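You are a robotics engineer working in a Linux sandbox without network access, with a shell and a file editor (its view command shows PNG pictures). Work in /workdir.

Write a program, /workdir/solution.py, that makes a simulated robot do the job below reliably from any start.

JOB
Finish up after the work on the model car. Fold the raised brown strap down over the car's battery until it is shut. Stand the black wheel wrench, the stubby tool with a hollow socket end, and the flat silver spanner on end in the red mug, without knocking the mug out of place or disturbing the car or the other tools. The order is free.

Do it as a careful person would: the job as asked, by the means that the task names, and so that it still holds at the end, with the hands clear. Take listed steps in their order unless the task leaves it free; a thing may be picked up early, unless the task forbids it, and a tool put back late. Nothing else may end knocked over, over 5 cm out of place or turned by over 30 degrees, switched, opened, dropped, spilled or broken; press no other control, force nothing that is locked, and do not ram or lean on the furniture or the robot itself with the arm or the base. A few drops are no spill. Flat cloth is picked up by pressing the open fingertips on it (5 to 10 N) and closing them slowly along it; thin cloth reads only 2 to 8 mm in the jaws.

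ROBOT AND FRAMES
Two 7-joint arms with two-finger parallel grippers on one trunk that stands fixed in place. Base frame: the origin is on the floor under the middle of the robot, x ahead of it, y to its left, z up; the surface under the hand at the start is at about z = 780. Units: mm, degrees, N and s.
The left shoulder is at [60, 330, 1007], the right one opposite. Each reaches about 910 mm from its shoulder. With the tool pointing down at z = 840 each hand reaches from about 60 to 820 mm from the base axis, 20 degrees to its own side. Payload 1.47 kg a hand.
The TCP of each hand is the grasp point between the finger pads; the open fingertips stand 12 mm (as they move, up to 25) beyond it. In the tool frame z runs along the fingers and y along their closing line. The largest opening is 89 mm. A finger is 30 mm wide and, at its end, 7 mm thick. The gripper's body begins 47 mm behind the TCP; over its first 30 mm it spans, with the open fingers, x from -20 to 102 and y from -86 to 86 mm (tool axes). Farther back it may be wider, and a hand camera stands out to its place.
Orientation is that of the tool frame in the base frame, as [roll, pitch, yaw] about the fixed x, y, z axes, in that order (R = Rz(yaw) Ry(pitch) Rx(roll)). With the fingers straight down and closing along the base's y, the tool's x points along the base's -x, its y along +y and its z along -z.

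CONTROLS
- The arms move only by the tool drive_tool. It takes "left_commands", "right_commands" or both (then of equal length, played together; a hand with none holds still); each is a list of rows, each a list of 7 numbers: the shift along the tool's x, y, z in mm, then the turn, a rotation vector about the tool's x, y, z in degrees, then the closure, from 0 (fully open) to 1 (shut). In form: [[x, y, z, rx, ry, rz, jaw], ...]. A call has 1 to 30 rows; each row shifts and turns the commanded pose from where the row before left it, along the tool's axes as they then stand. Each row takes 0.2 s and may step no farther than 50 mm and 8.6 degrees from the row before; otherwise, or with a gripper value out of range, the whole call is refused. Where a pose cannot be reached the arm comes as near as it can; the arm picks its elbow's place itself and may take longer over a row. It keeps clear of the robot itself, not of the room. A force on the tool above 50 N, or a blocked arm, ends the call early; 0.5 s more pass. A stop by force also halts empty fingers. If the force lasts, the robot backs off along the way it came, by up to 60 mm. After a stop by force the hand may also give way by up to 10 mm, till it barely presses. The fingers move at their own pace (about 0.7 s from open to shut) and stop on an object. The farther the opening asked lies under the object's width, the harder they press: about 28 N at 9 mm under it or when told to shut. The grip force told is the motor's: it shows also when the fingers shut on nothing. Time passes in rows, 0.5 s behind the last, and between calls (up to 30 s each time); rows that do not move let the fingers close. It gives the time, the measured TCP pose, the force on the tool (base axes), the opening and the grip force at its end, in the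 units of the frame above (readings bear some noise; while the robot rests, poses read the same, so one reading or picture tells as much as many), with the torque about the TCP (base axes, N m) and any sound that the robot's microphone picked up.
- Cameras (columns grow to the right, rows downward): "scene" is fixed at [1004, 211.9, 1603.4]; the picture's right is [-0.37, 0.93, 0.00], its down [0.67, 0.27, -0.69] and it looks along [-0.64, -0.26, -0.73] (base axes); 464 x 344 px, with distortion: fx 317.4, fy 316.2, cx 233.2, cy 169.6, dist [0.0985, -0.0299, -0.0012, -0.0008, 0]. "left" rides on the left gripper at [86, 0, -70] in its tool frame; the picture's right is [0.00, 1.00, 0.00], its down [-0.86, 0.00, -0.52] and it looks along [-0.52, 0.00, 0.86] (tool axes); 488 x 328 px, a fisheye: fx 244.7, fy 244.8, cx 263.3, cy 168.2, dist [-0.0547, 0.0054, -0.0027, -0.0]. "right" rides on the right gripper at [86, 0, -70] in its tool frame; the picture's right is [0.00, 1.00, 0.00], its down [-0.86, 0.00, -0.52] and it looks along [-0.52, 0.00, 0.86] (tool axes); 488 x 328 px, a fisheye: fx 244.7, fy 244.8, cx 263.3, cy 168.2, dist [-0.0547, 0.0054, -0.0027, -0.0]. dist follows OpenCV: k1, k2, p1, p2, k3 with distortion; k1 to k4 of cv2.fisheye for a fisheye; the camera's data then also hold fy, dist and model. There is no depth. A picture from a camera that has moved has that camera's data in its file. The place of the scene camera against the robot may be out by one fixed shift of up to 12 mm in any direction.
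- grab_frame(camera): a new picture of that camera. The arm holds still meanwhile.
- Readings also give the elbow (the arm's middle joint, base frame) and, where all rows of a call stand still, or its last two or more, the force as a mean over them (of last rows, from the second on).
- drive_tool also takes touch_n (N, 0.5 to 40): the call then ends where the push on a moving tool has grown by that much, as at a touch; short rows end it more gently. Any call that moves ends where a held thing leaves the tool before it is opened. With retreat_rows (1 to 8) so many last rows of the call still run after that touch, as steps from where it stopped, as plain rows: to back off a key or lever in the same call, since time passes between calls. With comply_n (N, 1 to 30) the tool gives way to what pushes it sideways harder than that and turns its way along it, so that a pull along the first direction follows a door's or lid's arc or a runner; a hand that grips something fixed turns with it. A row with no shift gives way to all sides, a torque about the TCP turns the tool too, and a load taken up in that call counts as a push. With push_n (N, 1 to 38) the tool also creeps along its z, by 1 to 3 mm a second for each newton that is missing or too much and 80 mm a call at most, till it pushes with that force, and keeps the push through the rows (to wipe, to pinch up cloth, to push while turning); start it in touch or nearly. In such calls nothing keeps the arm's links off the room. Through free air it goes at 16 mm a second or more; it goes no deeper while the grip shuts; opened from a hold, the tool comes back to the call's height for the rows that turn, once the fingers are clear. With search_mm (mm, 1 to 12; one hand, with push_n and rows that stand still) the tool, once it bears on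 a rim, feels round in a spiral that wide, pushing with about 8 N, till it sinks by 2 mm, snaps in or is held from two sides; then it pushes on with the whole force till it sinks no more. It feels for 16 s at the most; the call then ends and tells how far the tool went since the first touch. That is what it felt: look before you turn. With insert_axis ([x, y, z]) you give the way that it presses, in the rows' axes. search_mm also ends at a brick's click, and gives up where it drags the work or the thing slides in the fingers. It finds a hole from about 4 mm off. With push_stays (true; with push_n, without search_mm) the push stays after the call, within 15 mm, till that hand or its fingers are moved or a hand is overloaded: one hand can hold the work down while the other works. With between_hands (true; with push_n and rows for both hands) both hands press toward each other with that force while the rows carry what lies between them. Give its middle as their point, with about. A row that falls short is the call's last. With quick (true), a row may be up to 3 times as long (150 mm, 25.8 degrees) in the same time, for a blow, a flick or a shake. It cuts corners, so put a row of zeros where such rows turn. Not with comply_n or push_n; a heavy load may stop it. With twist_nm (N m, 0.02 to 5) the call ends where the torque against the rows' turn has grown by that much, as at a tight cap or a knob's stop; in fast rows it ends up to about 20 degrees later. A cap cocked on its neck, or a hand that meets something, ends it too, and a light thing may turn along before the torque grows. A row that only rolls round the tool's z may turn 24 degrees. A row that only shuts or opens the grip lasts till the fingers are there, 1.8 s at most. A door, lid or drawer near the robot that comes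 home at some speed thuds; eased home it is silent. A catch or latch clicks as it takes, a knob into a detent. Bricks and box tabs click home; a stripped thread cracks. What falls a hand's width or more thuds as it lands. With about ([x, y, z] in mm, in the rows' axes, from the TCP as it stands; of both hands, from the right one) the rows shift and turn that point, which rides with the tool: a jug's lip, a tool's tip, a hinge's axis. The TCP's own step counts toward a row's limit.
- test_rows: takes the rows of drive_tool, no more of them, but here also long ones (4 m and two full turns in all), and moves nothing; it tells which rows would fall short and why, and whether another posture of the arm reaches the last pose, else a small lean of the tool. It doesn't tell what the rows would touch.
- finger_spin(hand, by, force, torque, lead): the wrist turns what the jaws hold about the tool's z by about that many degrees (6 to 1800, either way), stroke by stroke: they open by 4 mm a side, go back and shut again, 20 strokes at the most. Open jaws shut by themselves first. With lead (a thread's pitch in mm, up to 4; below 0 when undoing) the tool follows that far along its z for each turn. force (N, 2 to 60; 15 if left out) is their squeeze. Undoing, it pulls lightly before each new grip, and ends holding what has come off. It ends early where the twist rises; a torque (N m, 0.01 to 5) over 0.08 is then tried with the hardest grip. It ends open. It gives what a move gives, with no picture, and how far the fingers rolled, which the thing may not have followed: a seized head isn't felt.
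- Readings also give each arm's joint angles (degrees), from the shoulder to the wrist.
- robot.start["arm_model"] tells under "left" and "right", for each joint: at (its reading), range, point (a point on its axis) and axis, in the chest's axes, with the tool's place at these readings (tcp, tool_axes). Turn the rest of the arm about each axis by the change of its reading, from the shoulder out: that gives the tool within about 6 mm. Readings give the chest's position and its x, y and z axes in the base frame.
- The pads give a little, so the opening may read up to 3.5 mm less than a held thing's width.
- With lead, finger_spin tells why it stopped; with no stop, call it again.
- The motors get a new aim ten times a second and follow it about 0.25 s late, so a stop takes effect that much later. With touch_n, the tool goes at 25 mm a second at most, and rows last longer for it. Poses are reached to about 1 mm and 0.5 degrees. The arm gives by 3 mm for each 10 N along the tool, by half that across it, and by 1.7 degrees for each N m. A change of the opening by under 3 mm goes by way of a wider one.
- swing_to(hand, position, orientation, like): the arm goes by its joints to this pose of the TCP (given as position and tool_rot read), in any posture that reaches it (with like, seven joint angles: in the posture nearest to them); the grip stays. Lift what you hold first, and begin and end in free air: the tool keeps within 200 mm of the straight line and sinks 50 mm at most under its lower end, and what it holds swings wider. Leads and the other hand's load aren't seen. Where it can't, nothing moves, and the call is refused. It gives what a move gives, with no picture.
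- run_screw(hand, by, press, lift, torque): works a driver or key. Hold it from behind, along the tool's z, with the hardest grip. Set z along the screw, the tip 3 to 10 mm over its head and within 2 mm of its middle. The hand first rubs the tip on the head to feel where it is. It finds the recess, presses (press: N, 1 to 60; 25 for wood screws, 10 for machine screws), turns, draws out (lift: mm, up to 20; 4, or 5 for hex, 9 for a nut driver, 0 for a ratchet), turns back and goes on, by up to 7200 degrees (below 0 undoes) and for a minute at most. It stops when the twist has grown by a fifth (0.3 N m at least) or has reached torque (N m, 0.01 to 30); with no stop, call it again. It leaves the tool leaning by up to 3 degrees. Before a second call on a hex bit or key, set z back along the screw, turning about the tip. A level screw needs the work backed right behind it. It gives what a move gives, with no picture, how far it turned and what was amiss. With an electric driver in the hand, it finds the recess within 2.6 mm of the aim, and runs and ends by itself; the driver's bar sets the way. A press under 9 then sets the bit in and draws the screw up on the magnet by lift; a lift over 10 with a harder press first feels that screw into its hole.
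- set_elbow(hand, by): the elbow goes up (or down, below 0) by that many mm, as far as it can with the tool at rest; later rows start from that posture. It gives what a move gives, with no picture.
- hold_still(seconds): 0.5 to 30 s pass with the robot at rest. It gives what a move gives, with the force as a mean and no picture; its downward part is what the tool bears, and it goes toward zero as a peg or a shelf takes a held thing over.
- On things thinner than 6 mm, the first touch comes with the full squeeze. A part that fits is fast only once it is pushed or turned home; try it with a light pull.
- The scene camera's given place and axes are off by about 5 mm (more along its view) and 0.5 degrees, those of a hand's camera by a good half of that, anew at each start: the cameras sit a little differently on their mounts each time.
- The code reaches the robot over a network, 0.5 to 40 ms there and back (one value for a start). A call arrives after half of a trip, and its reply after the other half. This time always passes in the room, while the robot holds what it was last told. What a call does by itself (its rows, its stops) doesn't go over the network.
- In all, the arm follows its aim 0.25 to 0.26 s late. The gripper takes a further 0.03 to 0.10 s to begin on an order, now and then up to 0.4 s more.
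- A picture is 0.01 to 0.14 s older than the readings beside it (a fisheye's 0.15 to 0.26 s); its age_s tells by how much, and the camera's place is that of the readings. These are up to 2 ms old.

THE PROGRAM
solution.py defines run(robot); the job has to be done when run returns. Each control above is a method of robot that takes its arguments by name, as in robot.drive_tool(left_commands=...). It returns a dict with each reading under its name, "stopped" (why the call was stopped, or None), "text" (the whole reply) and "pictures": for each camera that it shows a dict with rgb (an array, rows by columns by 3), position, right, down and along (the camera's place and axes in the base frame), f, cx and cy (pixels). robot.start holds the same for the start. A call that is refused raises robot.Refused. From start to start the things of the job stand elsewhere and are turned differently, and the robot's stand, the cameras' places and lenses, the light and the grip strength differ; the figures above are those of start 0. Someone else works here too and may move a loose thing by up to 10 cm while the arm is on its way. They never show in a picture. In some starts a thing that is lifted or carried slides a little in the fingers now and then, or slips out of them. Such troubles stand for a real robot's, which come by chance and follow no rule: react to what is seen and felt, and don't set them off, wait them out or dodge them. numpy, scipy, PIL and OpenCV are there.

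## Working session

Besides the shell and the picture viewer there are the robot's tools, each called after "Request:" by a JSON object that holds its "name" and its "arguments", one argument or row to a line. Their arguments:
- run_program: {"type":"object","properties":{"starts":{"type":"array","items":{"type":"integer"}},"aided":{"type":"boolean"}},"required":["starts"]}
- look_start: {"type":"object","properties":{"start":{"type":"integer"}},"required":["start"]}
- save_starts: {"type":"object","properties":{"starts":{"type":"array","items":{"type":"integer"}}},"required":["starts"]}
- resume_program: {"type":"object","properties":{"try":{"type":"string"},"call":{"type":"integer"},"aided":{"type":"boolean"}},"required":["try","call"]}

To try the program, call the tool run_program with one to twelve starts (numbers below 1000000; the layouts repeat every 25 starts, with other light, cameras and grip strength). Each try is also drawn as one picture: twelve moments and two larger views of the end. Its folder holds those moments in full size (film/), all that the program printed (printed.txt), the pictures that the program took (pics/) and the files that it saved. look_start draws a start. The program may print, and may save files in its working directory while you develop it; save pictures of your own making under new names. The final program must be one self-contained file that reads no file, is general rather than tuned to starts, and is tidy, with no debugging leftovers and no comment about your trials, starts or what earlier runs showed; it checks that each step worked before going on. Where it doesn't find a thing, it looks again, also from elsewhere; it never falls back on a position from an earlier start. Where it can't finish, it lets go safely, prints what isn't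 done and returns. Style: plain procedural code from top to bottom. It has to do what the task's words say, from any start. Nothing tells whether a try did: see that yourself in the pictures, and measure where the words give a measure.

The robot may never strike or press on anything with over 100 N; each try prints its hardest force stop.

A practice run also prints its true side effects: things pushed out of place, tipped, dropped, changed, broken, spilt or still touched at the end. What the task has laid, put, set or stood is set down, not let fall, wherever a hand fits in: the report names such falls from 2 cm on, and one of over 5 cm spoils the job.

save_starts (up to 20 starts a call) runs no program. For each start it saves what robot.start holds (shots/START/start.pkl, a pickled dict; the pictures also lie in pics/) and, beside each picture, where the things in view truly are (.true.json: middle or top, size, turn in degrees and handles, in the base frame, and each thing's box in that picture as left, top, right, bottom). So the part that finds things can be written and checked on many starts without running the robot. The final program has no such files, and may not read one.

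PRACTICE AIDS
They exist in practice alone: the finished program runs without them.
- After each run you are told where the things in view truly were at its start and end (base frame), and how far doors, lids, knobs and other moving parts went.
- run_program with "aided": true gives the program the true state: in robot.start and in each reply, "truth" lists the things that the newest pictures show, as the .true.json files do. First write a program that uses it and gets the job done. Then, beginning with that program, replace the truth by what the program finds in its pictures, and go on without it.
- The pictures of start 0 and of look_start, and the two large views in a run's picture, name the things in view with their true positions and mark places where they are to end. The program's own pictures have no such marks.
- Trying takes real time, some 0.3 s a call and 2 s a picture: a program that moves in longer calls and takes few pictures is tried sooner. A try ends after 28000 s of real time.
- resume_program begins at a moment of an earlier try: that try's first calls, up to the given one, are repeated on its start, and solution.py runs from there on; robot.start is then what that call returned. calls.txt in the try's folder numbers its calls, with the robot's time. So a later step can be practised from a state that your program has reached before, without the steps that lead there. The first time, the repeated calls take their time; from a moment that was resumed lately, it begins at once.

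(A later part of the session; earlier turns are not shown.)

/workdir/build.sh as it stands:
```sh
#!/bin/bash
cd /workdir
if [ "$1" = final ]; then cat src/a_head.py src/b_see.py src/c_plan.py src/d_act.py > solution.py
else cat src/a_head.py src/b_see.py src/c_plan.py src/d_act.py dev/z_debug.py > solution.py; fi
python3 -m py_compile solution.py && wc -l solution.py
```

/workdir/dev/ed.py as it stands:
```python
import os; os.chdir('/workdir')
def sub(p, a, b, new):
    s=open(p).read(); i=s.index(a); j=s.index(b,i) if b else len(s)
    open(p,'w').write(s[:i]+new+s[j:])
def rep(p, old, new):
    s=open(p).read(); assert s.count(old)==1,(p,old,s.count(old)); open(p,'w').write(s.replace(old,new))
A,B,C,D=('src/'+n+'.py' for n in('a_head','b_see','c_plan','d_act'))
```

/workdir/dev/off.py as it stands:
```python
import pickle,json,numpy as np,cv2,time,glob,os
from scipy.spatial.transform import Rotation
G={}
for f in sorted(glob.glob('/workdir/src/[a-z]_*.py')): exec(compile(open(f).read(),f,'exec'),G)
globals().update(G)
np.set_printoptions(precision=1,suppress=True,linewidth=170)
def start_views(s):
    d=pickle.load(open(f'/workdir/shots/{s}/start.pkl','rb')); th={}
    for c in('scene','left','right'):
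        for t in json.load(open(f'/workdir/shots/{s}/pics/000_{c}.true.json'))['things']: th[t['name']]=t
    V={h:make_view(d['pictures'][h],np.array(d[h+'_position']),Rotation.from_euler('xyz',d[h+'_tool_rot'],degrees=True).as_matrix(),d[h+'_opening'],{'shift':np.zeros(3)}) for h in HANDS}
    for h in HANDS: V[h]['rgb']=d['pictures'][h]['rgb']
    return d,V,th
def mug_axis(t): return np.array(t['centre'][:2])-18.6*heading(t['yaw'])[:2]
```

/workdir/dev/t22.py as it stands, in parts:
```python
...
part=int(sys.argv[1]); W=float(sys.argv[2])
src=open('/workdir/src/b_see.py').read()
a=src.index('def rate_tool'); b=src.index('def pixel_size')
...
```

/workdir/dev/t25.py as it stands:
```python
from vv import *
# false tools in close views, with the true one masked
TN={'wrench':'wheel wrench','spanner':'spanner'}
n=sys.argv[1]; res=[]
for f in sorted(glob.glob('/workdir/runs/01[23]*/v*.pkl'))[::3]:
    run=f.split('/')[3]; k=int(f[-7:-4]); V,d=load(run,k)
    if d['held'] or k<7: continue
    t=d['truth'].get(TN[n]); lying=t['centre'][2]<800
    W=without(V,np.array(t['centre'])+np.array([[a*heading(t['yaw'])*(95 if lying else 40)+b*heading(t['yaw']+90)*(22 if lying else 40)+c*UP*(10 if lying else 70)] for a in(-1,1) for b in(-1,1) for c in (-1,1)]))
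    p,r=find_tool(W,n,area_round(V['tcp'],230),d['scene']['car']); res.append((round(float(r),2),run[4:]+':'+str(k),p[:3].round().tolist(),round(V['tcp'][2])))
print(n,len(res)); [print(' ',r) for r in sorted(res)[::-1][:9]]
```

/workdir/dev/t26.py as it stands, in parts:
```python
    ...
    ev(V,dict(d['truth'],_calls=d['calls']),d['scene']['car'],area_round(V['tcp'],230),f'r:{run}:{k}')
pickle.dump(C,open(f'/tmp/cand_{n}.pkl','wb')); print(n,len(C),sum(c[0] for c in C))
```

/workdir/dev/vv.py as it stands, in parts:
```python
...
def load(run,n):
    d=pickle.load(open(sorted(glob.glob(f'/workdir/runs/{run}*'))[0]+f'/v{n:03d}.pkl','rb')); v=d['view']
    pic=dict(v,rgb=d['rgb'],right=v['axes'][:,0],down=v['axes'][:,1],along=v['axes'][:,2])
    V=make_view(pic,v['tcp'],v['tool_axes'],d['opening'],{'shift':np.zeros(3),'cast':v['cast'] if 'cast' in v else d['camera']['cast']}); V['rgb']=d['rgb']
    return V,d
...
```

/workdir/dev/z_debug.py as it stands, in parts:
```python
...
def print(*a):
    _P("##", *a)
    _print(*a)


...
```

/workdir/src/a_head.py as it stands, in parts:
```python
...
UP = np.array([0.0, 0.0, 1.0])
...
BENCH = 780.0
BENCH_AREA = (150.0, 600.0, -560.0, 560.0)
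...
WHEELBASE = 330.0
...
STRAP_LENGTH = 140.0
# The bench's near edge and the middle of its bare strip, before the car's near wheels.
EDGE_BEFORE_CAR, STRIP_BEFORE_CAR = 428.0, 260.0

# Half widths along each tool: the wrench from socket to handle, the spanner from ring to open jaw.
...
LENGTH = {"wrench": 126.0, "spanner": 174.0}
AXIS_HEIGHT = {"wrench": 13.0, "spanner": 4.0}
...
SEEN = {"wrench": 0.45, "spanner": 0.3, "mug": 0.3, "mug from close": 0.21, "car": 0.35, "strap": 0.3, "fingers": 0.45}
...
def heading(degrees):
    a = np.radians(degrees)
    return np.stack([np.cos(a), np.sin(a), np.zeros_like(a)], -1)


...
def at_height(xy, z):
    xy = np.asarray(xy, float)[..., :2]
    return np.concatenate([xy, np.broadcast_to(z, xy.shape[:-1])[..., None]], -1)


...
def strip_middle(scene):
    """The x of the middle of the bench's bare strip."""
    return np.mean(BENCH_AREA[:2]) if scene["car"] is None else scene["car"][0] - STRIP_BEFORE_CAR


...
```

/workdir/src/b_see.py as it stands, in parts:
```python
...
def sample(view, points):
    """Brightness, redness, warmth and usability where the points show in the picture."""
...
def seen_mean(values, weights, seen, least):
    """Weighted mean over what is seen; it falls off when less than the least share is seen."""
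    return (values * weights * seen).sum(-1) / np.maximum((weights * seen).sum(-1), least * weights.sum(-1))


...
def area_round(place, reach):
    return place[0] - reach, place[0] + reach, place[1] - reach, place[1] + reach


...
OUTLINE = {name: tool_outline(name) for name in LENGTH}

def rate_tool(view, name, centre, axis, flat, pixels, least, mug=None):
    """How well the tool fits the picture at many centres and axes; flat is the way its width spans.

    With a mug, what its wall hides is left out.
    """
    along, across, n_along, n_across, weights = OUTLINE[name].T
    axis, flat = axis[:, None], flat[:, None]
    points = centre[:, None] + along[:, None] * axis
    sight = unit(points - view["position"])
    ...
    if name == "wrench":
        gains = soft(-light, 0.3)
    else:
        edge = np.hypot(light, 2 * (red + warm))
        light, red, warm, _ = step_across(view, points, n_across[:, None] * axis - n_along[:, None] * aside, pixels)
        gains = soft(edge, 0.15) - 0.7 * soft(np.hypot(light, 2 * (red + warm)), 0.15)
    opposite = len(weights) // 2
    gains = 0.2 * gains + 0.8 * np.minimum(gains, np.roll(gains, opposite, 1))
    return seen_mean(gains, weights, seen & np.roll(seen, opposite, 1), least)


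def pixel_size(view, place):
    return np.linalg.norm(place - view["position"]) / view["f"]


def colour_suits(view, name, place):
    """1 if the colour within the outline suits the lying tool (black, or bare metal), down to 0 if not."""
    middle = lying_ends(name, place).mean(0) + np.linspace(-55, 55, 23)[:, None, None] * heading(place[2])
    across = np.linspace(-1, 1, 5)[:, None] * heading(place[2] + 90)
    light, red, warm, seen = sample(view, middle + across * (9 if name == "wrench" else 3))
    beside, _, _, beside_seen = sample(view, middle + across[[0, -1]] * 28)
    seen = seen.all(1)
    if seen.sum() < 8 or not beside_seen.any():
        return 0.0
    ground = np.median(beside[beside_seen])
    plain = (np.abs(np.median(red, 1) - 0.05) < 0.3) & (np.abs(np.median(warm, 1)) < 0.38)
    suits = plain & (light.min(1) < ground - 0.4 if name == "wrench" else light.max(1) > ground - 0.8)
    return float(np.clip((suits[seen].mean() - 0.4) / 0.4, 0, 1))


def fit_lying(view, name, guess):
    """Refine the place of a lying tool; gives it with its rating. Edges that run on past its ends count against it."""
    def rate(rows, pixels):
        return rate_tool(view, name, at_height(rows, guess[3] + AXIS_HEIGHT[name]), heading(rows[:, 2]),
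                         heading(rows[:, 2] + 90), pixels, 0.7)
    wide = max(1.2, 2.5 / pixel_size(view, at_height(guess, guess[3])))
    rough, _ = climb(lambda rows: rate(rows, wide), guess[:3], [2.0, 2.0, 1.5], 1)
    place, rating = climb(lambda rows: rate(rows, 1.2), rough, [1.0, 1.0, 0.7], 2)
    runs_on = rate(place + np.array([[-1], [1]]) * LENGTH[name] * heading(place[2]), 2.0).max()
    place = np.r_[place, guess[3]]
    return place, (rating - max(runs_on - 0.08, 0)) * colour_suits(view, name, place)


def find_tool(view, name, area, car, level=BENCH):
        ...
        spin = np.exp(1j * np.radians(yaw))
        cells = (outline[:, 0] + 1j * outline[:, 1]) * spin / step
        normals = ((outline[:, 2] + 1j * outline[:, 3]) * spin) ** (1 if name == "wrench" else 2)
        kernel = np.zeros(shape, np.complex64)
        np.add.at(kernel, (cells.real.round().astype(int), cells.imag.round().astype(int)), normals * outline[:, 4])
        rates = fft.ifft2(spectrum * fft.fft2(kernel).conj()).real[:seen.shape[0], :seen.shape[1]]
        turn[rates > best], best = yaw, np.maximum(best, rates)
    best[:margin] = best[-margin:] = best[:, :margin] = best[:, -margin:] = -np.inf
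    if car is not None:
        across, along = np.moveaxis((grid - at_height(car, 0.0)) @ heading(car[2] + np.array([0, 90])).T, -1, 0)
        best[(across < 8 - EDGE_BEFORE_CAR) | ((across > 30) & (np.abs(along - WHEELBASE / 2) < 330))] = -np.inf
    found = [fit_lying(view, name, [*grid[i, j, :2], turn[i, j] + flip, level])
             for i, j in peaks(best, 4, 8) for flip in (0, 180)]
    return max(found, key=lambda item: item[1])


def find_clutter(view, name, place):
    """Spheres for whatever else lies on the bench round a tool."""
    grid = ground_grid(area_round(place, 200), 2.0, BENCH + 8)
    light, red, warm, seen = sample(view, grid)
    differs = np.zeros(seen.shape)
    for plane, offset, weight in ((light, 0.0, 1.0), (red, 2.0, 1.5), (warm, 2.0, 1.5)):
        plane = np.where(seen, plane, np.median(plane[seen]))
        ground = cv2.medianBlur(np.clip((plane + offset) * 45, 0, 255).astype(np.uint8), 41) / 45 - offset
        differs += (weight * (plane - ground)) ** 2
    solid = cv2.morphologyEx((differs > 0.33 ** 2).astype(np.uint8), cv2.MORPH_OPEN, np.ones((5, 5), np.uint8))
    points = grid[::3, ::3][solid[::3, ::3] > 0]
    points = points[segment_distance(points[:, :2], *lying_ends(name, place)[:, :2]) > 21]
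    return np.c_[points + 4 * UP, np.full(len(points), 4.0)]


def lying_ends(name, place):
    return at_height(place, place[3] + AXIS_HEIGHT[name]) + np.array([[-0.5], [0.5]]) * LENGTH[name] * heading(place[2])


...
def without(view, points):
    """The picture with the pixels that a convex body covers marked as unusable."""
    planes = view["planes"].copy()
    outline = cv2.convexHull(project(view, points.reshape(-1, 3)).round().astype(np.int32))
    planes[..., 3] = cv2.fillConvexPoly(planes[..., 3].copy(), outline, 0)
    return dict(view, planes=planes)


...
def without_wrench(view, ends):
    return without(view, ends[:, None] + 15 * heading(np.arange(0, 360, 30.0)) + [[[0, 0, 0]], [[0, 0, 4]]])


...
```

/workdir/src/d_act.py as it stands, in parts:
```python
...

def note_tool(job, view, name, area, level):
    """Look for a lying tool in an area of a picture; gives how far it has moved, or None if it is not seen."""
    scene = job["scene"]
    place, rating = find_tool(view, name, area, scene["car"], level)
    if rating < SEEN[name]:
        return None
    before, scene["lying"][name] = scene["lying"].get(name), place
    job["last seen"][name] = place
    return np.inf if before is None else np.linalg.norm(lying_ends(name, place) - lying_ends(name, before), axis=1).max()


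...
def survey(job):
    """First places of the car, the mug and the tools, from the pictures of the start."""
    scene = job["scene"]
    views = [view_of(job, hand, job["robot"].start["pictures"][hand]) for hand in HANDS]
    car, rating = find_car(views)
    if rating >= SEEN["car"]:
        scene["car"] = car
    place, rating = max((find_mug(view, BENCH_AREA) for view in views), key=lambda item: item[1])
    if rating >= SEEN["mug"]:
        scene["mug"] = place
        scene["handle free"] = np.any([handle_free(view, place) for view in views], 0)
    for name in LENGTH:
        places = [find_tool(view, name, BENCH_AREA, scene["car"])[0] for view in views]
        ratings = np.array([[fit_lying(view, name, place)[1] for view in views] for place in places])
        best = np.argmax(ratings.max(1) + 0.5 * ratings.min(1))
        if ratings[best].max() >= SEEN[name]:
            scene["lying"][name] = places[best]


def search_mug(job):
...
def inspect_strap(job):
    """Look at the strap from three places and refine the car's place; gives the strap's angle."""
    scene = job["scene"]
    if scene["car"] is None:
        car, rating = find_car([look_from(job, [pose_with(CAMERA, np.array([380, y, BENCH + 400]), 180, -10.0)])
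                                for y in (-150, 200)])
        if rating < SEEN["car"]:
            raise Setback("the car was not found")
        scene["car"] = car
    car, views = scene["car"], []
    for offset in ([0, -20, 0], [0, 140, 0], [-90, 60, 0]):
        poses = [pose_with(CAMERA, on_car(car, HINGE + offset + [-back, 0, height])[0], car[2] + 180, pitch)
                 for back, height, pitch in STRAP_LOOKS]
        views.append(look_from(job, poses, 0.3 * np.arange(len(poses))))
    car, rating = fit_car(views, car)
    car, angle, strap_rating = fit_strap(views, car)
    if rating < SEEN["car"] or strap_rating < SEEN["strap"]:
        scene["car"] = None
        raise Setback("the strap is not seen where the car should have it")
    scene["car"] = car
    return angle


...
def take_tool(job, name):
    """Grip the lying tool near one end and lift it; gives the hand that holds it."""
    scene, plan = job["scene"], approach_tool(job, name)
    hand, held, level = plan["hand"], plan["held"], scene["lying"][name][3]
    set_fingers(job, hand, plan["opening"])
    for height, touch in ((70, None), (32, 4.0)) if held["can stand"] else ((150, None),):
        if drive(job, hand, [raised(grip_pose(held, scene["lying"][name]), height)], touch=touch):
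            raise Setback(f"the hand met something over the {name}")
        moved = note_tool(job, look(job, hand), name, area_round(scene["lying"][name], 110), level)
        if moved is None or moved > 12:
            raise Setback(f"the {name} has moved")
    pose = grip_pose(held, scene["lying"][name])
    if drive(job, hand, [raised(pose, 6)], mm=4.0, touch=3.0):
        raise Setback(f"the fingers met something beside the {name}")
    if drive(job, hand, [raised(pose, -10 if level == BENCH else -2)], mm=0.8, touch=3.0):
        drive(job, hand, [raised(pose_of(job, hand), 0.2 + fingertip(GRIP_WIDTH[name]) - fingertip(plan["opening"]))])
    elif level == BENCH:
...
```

```bash
cd /workdir/dev; export MALLOC_MMAP_THRESHOLD_=1000000000 MALLOC_TRIM_THRESHOLD_=1000000000; cat > t27.py <<'E'
from vv import *
import functools
src=open('/workdir/src/b_see.py').read()
a=src.index('def rate_tool'); b=src.index('def pixel_size')
exec(src[a:b].replace('def rate_tool','def gains_of').replace('return seen_mean(gains, weights, seen & np.roll(seen, opposite, 1), least)','return gains[0], (seen & np.roll(seen, opposite, 1))[0]'))
@functools.lru_cache(8)
def getV(tag):
    k,a,b=tag.split(':')
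    return start_views(int(a))[1][b] if k=='s' else load(a,int(b))[0]
n=sys.argv[1]; R=[]
for true,tag,p,r in pickle.load(open(f'/tmp/cand_{n}.pkl','rb')):
    V=getV(tag)
    g,s=gains_of(V,n,at_height(p[None],BENCH+AXIS_HEIGHT[n]),heading(p[2:3]),heading(p[2:3]+90),1.2,.7)
    mid=lying_ends(n,p).mean(0)+np.linspace(-.5,.5,41)[:,None,None]*LENGTH[n]*heading(p[2])
    ac=np.linspace(-1,1,5)[:,None]*heading(p[2]+90)
    R.append(dict(true=true,tag=tag,p=p,r=r,g=g,s=s,ins=sample(V,mid+ac*(9 if n=='wrench' else 3)),out=sample(V,mid+ac[[0,-1]]*28)))
pickle.dump(R,open(f'/tmp/feat_{n}.pkl','wb'))
E
(OMP_NUM_THREADS=1 python3 t27.py wrench & OMP_NUM_THREADS=1 python3 t27.py spanner; wait)
cat > t28.py <<'E'
from off import *
import sys
for n,cuts in (('spanner',(-64,56)),('wrench',(-38,-14,55))):
    R=pickle.load(open(f'/tmp/feat_{n}.pkl','rb')); o=OUTLINE[n]; part=np.digitize(o[:,0],cuts)
    def row(c):
        ps=[seen_mean(c['g'],o[:,4]*(part==k),c['s'],0.3) for k in range(len(cuts)+1)]
        l,red,warm,seen=c['ins']; sn=seen.all(1)
        col=((np.abs(np.median(red,1)-.05)>.35)|(np.abs(np.median(warm,1))>.45))[sn].mean()
        gr=np.median(c['out'][0][c['out'][3]]); dark=(np.median(l,1)-gr)[sn]
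        return '%s r %.2f parts %s col %.2f lt %.2f %s'%(c['tag'].replace('_start','/'),c['r'],' '.join('%5.2f'%x for x in ps),col,np.median(dark),c['p'][:3].round().astype(int).tolist())
    print(n,'TRUE'); [print(' ',row(c)) for c in sorted([c for c in R if c['true']],key=lambda c:c['r'])[:13]]
    print(n,'FALSE'); [print(' ',row(c)) for c in sorted([c for c in R if not c['true']],key=lambda c:-c['r'])[:22 if n=='spanner' else 8]]
E
python3 t28.py
```

```text
spanner TRUE
  r:012/16:20 r 0.30 parts  0.50  0.52  0.30 col 0.00 lt 0.06 [324, 54, 95]
  s:10:right r 0.32 parts  0.20  0.42  0.26 col 0.00 lt 0.12 [464, 320, -28]
  s:22:right r 0.33 parts  0.31  0.41  0.14 col 0.00 lt -0.16 [361, 346, 86]
  s:3:right r 0.33 parts  0.33  0.45  0.20 col 0.00 lt -0.01 [520, 242, 104]
  s:21:right r 0.34 parts  0.31  0.46  0.27 col 0.00 lt -0.29 [508, 440, -127]
  s:16:right r 0.34 parts  0.47  0.53  0.31 col 0.00 lt 0.30 [322, 50, 95]
  s:11:right r 0.35 parts  0.37  0.47  0.04 col 0.00 lt 0.16 [435, 223, -121]
  s:16:left r 0.36 parts  0.45  0.49  0.36 col 0.00 lt 0.22 [322, 48, 95]
  s:18:right r 0.36 parts  0.36  0.43  0.25 col 0.00 lt 0.00 [523, 160, -97]
  s:14:right r 0.37 parts  0.41  0.42  0.21 col 0.00 lt 0.01 [404, 268, -100]
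  s:12:right r 0.38 parts  0.41  0.42  0.21 col 0.00 lt 0.11 [416, 214, -80]
  r:012/11:23 r 0.38 parts  0.28  0.51  0.16 col 0.00 lt -0.00 [432, 218, -121]
  s:4:right r 0.38 parts  0.33  0.45  0.28 col 0.00 lt -0.23 [458, 339, 116]
spanner FALSE
  r:012/11:23 r 0.44 parts  0.37  0.52  0.00 col 0.39 lt 0.46 [290, 243, 89]
  s:22:left r 0.44 parts  0.00  0.47  0.37 col 0.24 lt -0.50 [614, 512, 183]
  r:012/11:31 r 0.43 parts  0.43  0.53  0.00 col 0.40 lt 0.38 [292, 247, 90]
  r:011/4:8 r 0.43 parts  0.25  0.59  0.00 col 0.00 lt 0.02 [601, -375, 181]
  r:013/21:22 r 0.42 parts  0.24  0.53  0.07 col 0.07 lt -0.48 [684, 567, -1]
  r:012/10:23 r 0.41 parts  0.20  0.56  0.00 col 0.00 lt -0.51 [641, 472, 0]
  r:013/19:21 r 0.41 parts  0.03  0.55  0.22 col 0.00 lt 0.12 [620, -376, 2]
  r:012/15:8 r 0.40 parts  0.00  0.45  0.30 col 0.00 lt -0.23 [654, -396, 181]
  r:012/10:24 r 0.40 parts  0.18  0.53  0.00 col 0.00 lt -0.50 [640, 473, 0]
  r:013/23:37 r 0.40 parts  0.06  0.44  0.36 col 0.00 lt -0.05 [599, -331, 180]
  s:9:right r 0.40 parts  0.26  0.50  0.32 col 0.00 lt -0.43 [592, -414, 3]
  s:17:left r 0.39 parts  0.46  0.54  0.01 col 0.32 lt -0.05 [389, 244, 90]
  s:22:right r 0.39 parts  0.29  0.49  0.28 col 0.00 lt -0.37 [586, -454, 3]
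  s:3:left r 0.39 parts  0.45  0.53  0.03 col 0.32 lt 0.00 [337, 197, 90]
  s:13:right r 0.39 parts  0.24  0.50  0.29 col 0.00 lt -0.45 [589, -419, 4]
  s:0:right r 0.39 parts  0.27  0.48  0.31 col 0.00 lt -0.49 [587, -465, 3]
  s:14:left r 0.39 parts  0.44  0.55 -0.01 col 0.32 lt 0.02 [340, 194, 90]
  s:14:right r 0.39 parts  0.45  0.52  0.04 col 0.29 lt 0.00 [341, 195, 90]
  s:12:left r 0.38 parts  0.45  0.53 -0.01 col 0.32 lt -0.00 [341, 200, 90]
  r:013/21:13 r 0.38 parts  0.16  0.54  0.29 col 0.00 lt -0.53 [684, -410, 3]
  s:21:left r 0.38 parts  0.45  0.52 -0.00 col 0.29 lt 0.00 [386, 292, 90]
  s:9:left r 0.38 parts  0.41  0.53  0.01 col 0.32 lt 0.02 [288, 298, 89]
wrench TRUE
  r:012/14:8 r 0.00 parts  0.05  0.00  0.00  0.00 col 0.00 lt 0.22 [304, -176, 10]
  r:012/11:9 r 0.02 parts  0.20  0.08 -0.00 -0.02 col 0.00 lt -0.01 [400, -392, -91]
  r:011/7:25 r 0.37 parts  0.34  0.04  0.69  0.09 col 0.00 lt -0.89 [356, -321, -123]
  r:013/23:10 r 0.41 parts  0.26  0.58  0.60  0.12 col 0.00 lt -0.98 [218, -131, 26]
  r:011/7:10 r 0.42 parts  0.18  0.32  0.59 -0.01 col 0.00 lt -1.22 [262, -267, -168]
  s:23:left r 0.46 parts  0.15  0.58  0.58  0.53 col 0.00 lt -0.76 [216, -132, 24]
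  r:013/22:10 r 0.48 parts  0.52  0.41  0.53  0.18 col 0.00 lt -1.27 [341, -244, -38]
  r:013/23:8 r 0.48 parts  0.24  0.41  0.67  0.56 col 0.00 lt -1.08 [222, -130, 26]
  r:013/23:9 r 0.49 parts  0.30  0.37  0.64  0.60 col 0.00 lt -1.07 [221, -130, 26]
  r:013/21:13 r 0.52 parts  0.68  0.31  0.57  0.24 col 0.00 lt -1.53 [460, -368, 116]
  s:17:left r 0.52 parts  0.65  0.59  0.39  0.64 col 0.00 lt -1.01 [521, -415, 92]
  r:013/23:7 r 0.53 parts  0.28  0.54  0.67  0.62 col 0.00 lt -1.04 [219, -134, 26]
  r:011/7:9 r 0.54 parts  0.52  0.63  0.64  0.20 col 0.00 lt -1.23 [272, -265, -167]
wrench FALSE
  r:012/12:36 r 0.46 parts  0.46  0.45  0.46  0.02 col 0.00 lt -0.79 [226, -316, 91]
  r:012/11:8 r 0.45 parts  0.02  0.33  0.65  0.14 col 0.00 lt -0.75 [550, -452, 2]
  r:012/11:9 r 0.43 parts  0.32  0.58  0.66  0.74 col 0.00 lt -1.67 [429, -397, 304]
  r:011/6:17 r 0.43 parts  0.59  0.31  0.35  0.00 col 0.00 lt -0.12 [624, -418, 3]
  r:011/6:28 r 0.42 parts  0.56  0.30  0.37  0.00 col 0.00 lt -0.15 [623, -421, 3]
  r:013/21:10 r 0.41 parts  0.55  0.37  0.51  0.03 col 0.00 lt -0.43 [669, -404, 3]
  s:9:right r 0.40 parts  0.12  0.40  0.61  0.48 col 0.00 lt -0.17 [570, -376, 183]
  s:6:right r 0.40 parts  0.25  0.46  0.54  0.49 col 0.00 lt -0.17 [612, -422, 183]
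```

```bash
cd /workdir/dev; cat > t29.py <<'E'
from off import *
for n in ('spanner','wrench'):
    R=pickle.load(open(f'/tmp/feat_{n}.pkl','rb')); o=[]
    for c in R:
        if not c['true'] or c['r']<.25: continue
        l,red,warm,seen=c['ins']; sn=seen.all(1)
        o.append((round(float(((np.abs(np.median(red,1)-.05)>.33)|(np.abs(np.median(warm,1))>.42))[sn].mean()),2),c['tag']))
    print(n,sorted(o)[::-1][:6])
E
python3 t29.py
```

```text
spanner [(0.0, 's:9:right'), (0.0, 's:9:left'), (0.0, 's:8:right'), (0.0, 's:8:left'), (0.0, 's:7:right'), (0.0, 's:7:left')]
wrench [(0.0, 's:9:right'), (0.0, 's:9:left'), (0.0, 's:8:right'), (0.0, 's:8:left'), (0.0, 's:7:right'), (0.0, 's:7:left')]
```

```bash
cd /workdir/dev; python3 - <<'E'
from ed import *
sub(B,'def colour_suits','def fit_lying','''def colour_suits(view, name, place):
    """1 if the colour within the outline suits the lying tool (black, or bare metal), down to 0 if not."""
    middle = np.linspace(*lying_ends(name, place), 41)[1:-1, None]
    across = np.linspace(-1, 1, 5)[:, None] * heading(place[2] + 90)
    light, red, warm, seen = sample(view, middle + across * (9 if name == "wrench" else 3))
    beside, _, _, beside_seen = sample(view, middle + across[[0, -1]] * 28)
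    seen = seen.all(1)
    if seen.sum() < 12 or not beside_seen.any():
        return 0.0
    ground = np.median(beside[beside_seen])
    plain = (np.abs(np.median(red, 1) - 0.05) < 0.33) & (np.abs(np.median(warm, 1)) < 0.42)
    shade = light.min(1) < ground - 0.4 if name == "wrench" else light.max(1) > ground - 0.8
    return float(np.clip((plain[seen].mean() - 0.65) / 0.28, 0, 1) * np.clip((shade[seen].mean() - 0.4) / 0.4, 0, 1))


def doubt_at(car, places):
    """What a tool's rating loses at these places: a little on the cluttered mat, all off the bench or under the car."""
    if car is None:
        return np.zeros(places.shape[:-1])
    across, along = np.moveaxis((places[..., :2] - car[:2]) @ heading(car[2] + np.array([0, 90]))[:, :2].T, -1, 0)
    barred = (across < 12 - EDGE_BEFORE_CAR) | ((across > 30) & (np.abs(along - WHEELBASE / 2) < 330))
    return np.where(barred, np.inf, 0.13 * (across > -MAT_BEFORE_CAR))


''')
sub(B,'''    if car is not None:
        across, along''','def find_clutter','''    best[np.isinf(doubt_at(car, grid))] = -np.inf
    found = [fit_lying(view, name, [*grid[i, j, :2], turn[i, j] + flip, level])
             for i, j in peaks(best, 5, 8) for flip in (0, 180)]
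    return max([(place, rating - doubt_at(car, place)) for place, rating in found], key=lambda item: item[1])


''')
rep(A,'''# The bench's near edge and the middle of its bare strip, before the car's near wheels.
EDGE_BEFORE_CAR, STRIP_BEFORE_CAR = 428.0, 260.0
''','''# The bench is bare from its near edge to the mat that the car stands on.
EDGE_BEFORE_CAR, MAT_BEFORE_CAR = 428.0, 100.0
''')
rep(A,'''    return np.mean(BENCH_AREA[:2]) if scene["car"] is None else scene["car"][0] - STRIP_BEFORE_CAR
''','''    if scene["car"] is None:
        return np.mean(BENCH_AREA[:2])
    return scene["car"][0] - (EDGE_BEFORE_CAR + MAT_BEFORE_CAR) / 2
''')
rep(D,'''def note_tool(job, view, name, area, level):
    """Look for a lying tool in an area of a picture; gives how far it has moved, or None if it is not seen."""
''','''def note_tool(job, view, name, area, level, strictness=1.0):
    """Look for a lying tool in an area of a picture; gives how far it has moved, or None if it is not seen."""
''')
rep(D,'''    if rating < SEEN[name]:
        return None
    before''','''    if rating < strictness * SEEN[name]:
        return None
    before''')
rep(D,'''area_round(scene["lying"][name], 110), level)''','''area_round(scene["lying"][name], 110), level, 0.75)''')
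rep(D,'''        ratings = np.array([[fit_lying(view, name, place)[1] for view in views] for place in places])
''','''        ratings = np.array([[fit_lying(view, name, place)[1] - doubt_at(scene["car"], place) for view in views]
                            for place in places])
''')
rep(D,'''            scene["lying"][name] = places[best]
''','''            scene["lying"][name] = places[best]
            views = [without_wrench(view, lying_ends(name, places[best])) for view in views]
''')
E
grep -n "def without_wrench" -A3 ../src/b_see.py; cat t5.py
```

```text
265:def without_wrench(view, ends):
266-    return without(view, ends[:, None] + 15 * heading(np.arange(0, 360, 30.0)) + [[[0, 0, 0]], [[0, 0, 4]]])
267-
268-
from off import *
import sys,types
def make_job(s):
    d,V,th=start_views(s)
    job={'robot':types.SimpleNamespace(start=d),'reading':d,'models':{h:arm_model(d,h) for h in HANDS},'held':dict.fromkeys(HANDS),'last hand':'right','setbacks':[],'last seen':{},'bad yaws':[],
      "cameras": {hand: {"shift": np.zeros(3), "rating": SEEN["fingers"]} for hand in HANDS},
      'scene':{"car": None, "mug": None, "handle free": None, "far side": None, "clutter":np.zeros((0,4)),"lying": {}, "standing": {}}}
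    survey(job); return job,th
if __name__=='__main__':
  for s in range(int(sys.argv[1]),25,2):
    t0=time.time(); job,th=make_job(s); sc=job['scene']; t1=time.time()
    o=f'{s:2d} '
    for n,tn in(('wrench','wheel wrench'),('spanner','spanner')):
        o+=f'{n[0]} '+(f"{np.linalg.norm(sc['lying'][n][:2]-th[tn]['centre'][:2]):.0f},{wrap(sc['lying'][n][2]-th[tn]['yaw']):.0f} " if n in sc['lying'] else 'NONE ')
    hw=HANDLE_WAYS[~sc['handle free']]
    o+=f"m {np.linalg.norm(sc['mug']-mug_axis(th['mug'])):.0f} h{len(hw)}:{np.abs(wrap(hw-th['mug']['yaw'])).min() if len(hw) else 999:.0f} "
    pl=plan_strap(job,60.); o+=f"| strap {len(pl)} "+(f"{pl[0]['hand'][0]} {pl[0]['way'][0][3]:.0f} {pl[0]['way'][0][4]:.0f} {pl[0]['merit']:.1f}" if pl else '')
    choose_far_side(job)
    for n in LENGTH:
        pl=plan_grips(job,[nominal_hold(n,e,t,REACH[n,e]) for e in (1,-1) for t in TILTS]); o+=f' | {n[0]} {len(pl)} {len({(p["hand"],p["held"]["end"]) for p in pl})}'
        if pl:
            p=pl[0]; st=plan_stand(job,p['hand'],p['held'],sc['lying'][n]); o+=f" {p['hand'][0]}{p['held']['end']:+d} {p['held']['fit'][3]:.0f} {p['merit']:.1f} st {len(st)}"
            if st:
                sp=best_spot(sc,p['held'],st[0][0]); o+=f' {st[0][0]:.0f} {st[0][1]:.1f} {sp[0]}'
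                sc['standing'][n]=np.array([[*sp[0],789],[*sp[0],913.]]); del sc['lying'][n]
    print(o,'%.0fs %.0fs'%(t1-t0,time.time()-t1),flush=True)
```

```bash
cd /workdir/dev; python3 - <<'E'
from ed import *
rep(B,'''    return without(view, ends[:, None] + 15 * heading(np.arange(0, 360, 30.0)) + [[[0, 0, 0]], [[0, 0, 4]]])''',
'''    ring = 15 * heading(np.arange(0, 360, 30.0))
    return without(view, ends[:, None] + np.vstack([ring - 6 * UP, ring + 6 * UP]))''')
E
export MALLOC_MMAP_THRESHOLD_=1000000000 MALLOC_TRIM_THRESHOLD_=1000000000; (OMP_NUM_THREADS=1 python3 t5.py 0 > /tmp/a0 & OMP_NUM_THREADS=1 python3 t5.py 1 > /tmp/a1; wait); sort -n /tmp/a0 /tmp/a1 | cut -c1-150; (OMP_NUM_THREADS=1 python3 t25.py wrench > /tmp/a0 & OMP_NUM_THREADS=1 python3 t25.py spanner > /tmp/a1; wait); cat /tmp/a0 /tmp/a1
```

```text
wrench 107
  (0.32, 'start11:8', [550.0, -452.0, 2.0], 1068)
  (0.25, 'start18:18', [504.0, 157.0, 88.0], 1068)
  (0.23, 'start14:8', [299.0, -225.0, 30.0], 876)
  (0.22, 'start21:35', [505.0, -30.0, 268.0], 1070)
  (0.19, 'start23:36', [565.0, 566.0, 178.0], 1084)
  (0.19, 'start10:25', [363.0, 188.0, 278.0], 810)
  (0.17, 'start24:8', [182.0, -312.0, 77.0], 878)
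  (0.16, 'start11:26', [317.0, 240.0, 269.0], 809)
  (0.15, 'start18:21', [368.0, 186.0, 270.0], 809)
spanner 107
  (0.35, 'start21:8', [440.0, -335.0, 119.0], 879)
  (0.32, 'start22:7', [355.0, -257.0, 142.0], 1069)
  (0.32, 'start17:8', [544.0, -427.0, 94.0], 1068)
  (0.32, 'start13:11', [374.0, -308.0, 356.0], 1068)
  (0.31, 'start24:8', [322.0, -312.0, 156.0], 878)
  (0.3, 'start22:28', [283.0, 206.0, 269.0], 1051)
  (0.3, 'start12:11', [422.0, -244.0, 222.0], 1068)
  (0.28, 'start20:27', [281.0, 205.0, 269.0], 1051)
  (0.28, 'start12:8', [420.0, -244.0, 224.0], 1068)Traceback (most recent call last):
  File "/workdir/dev/t5.py", line 20, in <module>
    pl=plan_grips(job,[nominal_hold(n,e,t,REACH[n,e]) for e in (1,-1) for t in TILTS]); o+=f' | {n[0]} {len(pl)} {len({(p["hand"],p["held"]["end"]) for p in pl})}'
TypeError: plan_grips() missing 1 required positional argument: 'present'
Traceback (most recent call last):
  File "/workdir/dev/t5.py", line 20, in <module>
    pl=plan_grips(job,[nominal_hold(n,e,t,REACH[n,e]) for e in (1,-1) for t in TILTS]); o+=f' | {n[0]} {len(pl)} {len({(p["hand"],p["held"]["end"]) for p in pl})}'
TypeError: plan_grips() missing 1 required positional argument: 'present'
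```

```bash
cd /workdir/dev; sed -i 's/for t in TILTS\]); o+=/for t in TILTS],None); o+=/' t5.py; export MALLOC_MMAP_THRESHOLD_=1000000000 MALLOC_TRIM_THRESHOLD_=1000000000; (OMP_NUM_THREADS=1 python3 t5.py 0 > /tmp/a0 & OMP_NUM_THREADS=1 python3 t5.py 1 > /tmp/a1; wait); sort -n /tmp/a0 /tmp/a1 | cut -c1-60; cd ..; ./build.sh
```

```text
 0 w 5,0 s 4,1 m 4 h13:2 | strap 8 r 192 -45 3.1 | w 10 3 l-
 1 w 5,-0 s 6,0 m 1 h8:4 | strap 6 r 192 -45 3.1 | w 12 3 r-
 2 w 2,0 s 3,-0 m 1 h2:3 | strap 8 r 192 -45 3.1 | w 4 1 r-1
 3 w 7,0 s 9,1 m 6 h2:5 | strap 7 r 181 -55 3.0 | w 9 2 l+1 
 4 w 2,-0 s 2,0 m 4 h2:1 | strap 3 l 192 -45 2.5 | w 9 3 r-1
 5 w 1,1 s 2,-1 m 2 h1:1 | strap 8 r 180 -55 3.0 | w 2 2 l+1
 6 w 2,1 s 1,1 m 1 h3:1 | strap 4 l 180 -55 2.5 | w 12 3 l+1
 7 w 2,-0 s 5,1 m 1 h2:0 | strap 4 r 192 -35 2.8 | w 2 1 r+1
 8 w 4,0 s 4,-2 m 1 h3:2 | strap 4 l 181 -55 2.5 | w 4 2 r-1
 9 w 5,1 s 4,0 m 5 h1:0 | strap 6 r 193 -45 3.1 | w 8 2 r-1 
10 w 3,0 s 2,-2 m 3 h2:3 | strap 8 r 180 -55 3.0 | w 5 1 r+1
11 w 1,-0 s 6,-0 m 2 h2:1 | strap 8 r 192 -45 3.1 | w 12 3 r
12 w 3,1 s 12,-2 m 2 h2:0 | strap 7 r 181 -55 3.0 | w 9 3 l+
13 w 5,-0 s 5,-0 m 7 h2:2 | strap 6 r 193 -45 3.1 | w 0 0 | 
14 w 4,-1 s 2,-1 m 3 h2:2 | strap 7 r 180 -55 3.0 | w 7 2 l-
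15 w 6,1 s 7,0 m 4 h3:3 | strap 8 r 178 -55 3.0 | w 8 2 l+1 
16 w 2,-0 s 2,0 m 2 h2:4 | strap 8 r 192 -45 3.1 | w 9 2 l-1
17 w 6,1 s 3,1 m 2 h3:3 | strap 3 r 181 -45 2.9 | w 9 2 r-1 
18 w 3,-1 s 1,-1 m 2 h2:4 | strap 8 r 180 -55 3.0 | w 6 2 r-
19 w 6,-0 s 0,0 m 6 h3:5 | strap 3 l 192 -45 2.5 | w 15 3 l-
20 w 7,0 s 6,0 m 2 h12:2 | strap 8 r 192 -45 3.1 | w 15 3 l-
21 w 7,0 s 6,1 m 7 h2:5 | strap 8 r 181 -55 3.0 | w 12 3 r+1
22 w 2,0 s 6,0 m 3 h1:4 | strap 8 r 192 -45 3.1 | w 10 2 r-1
23 w 6,-2 s 3,1 m 2 h2:1 | strap 6 r 192 -45 3.1 | w 10 2 l-
24 w 7,-0 s 5,0 m 3 h3:3 | strap 8 r 192 -45 3.1 | w 5 1 r+1
1795 solution.py
```

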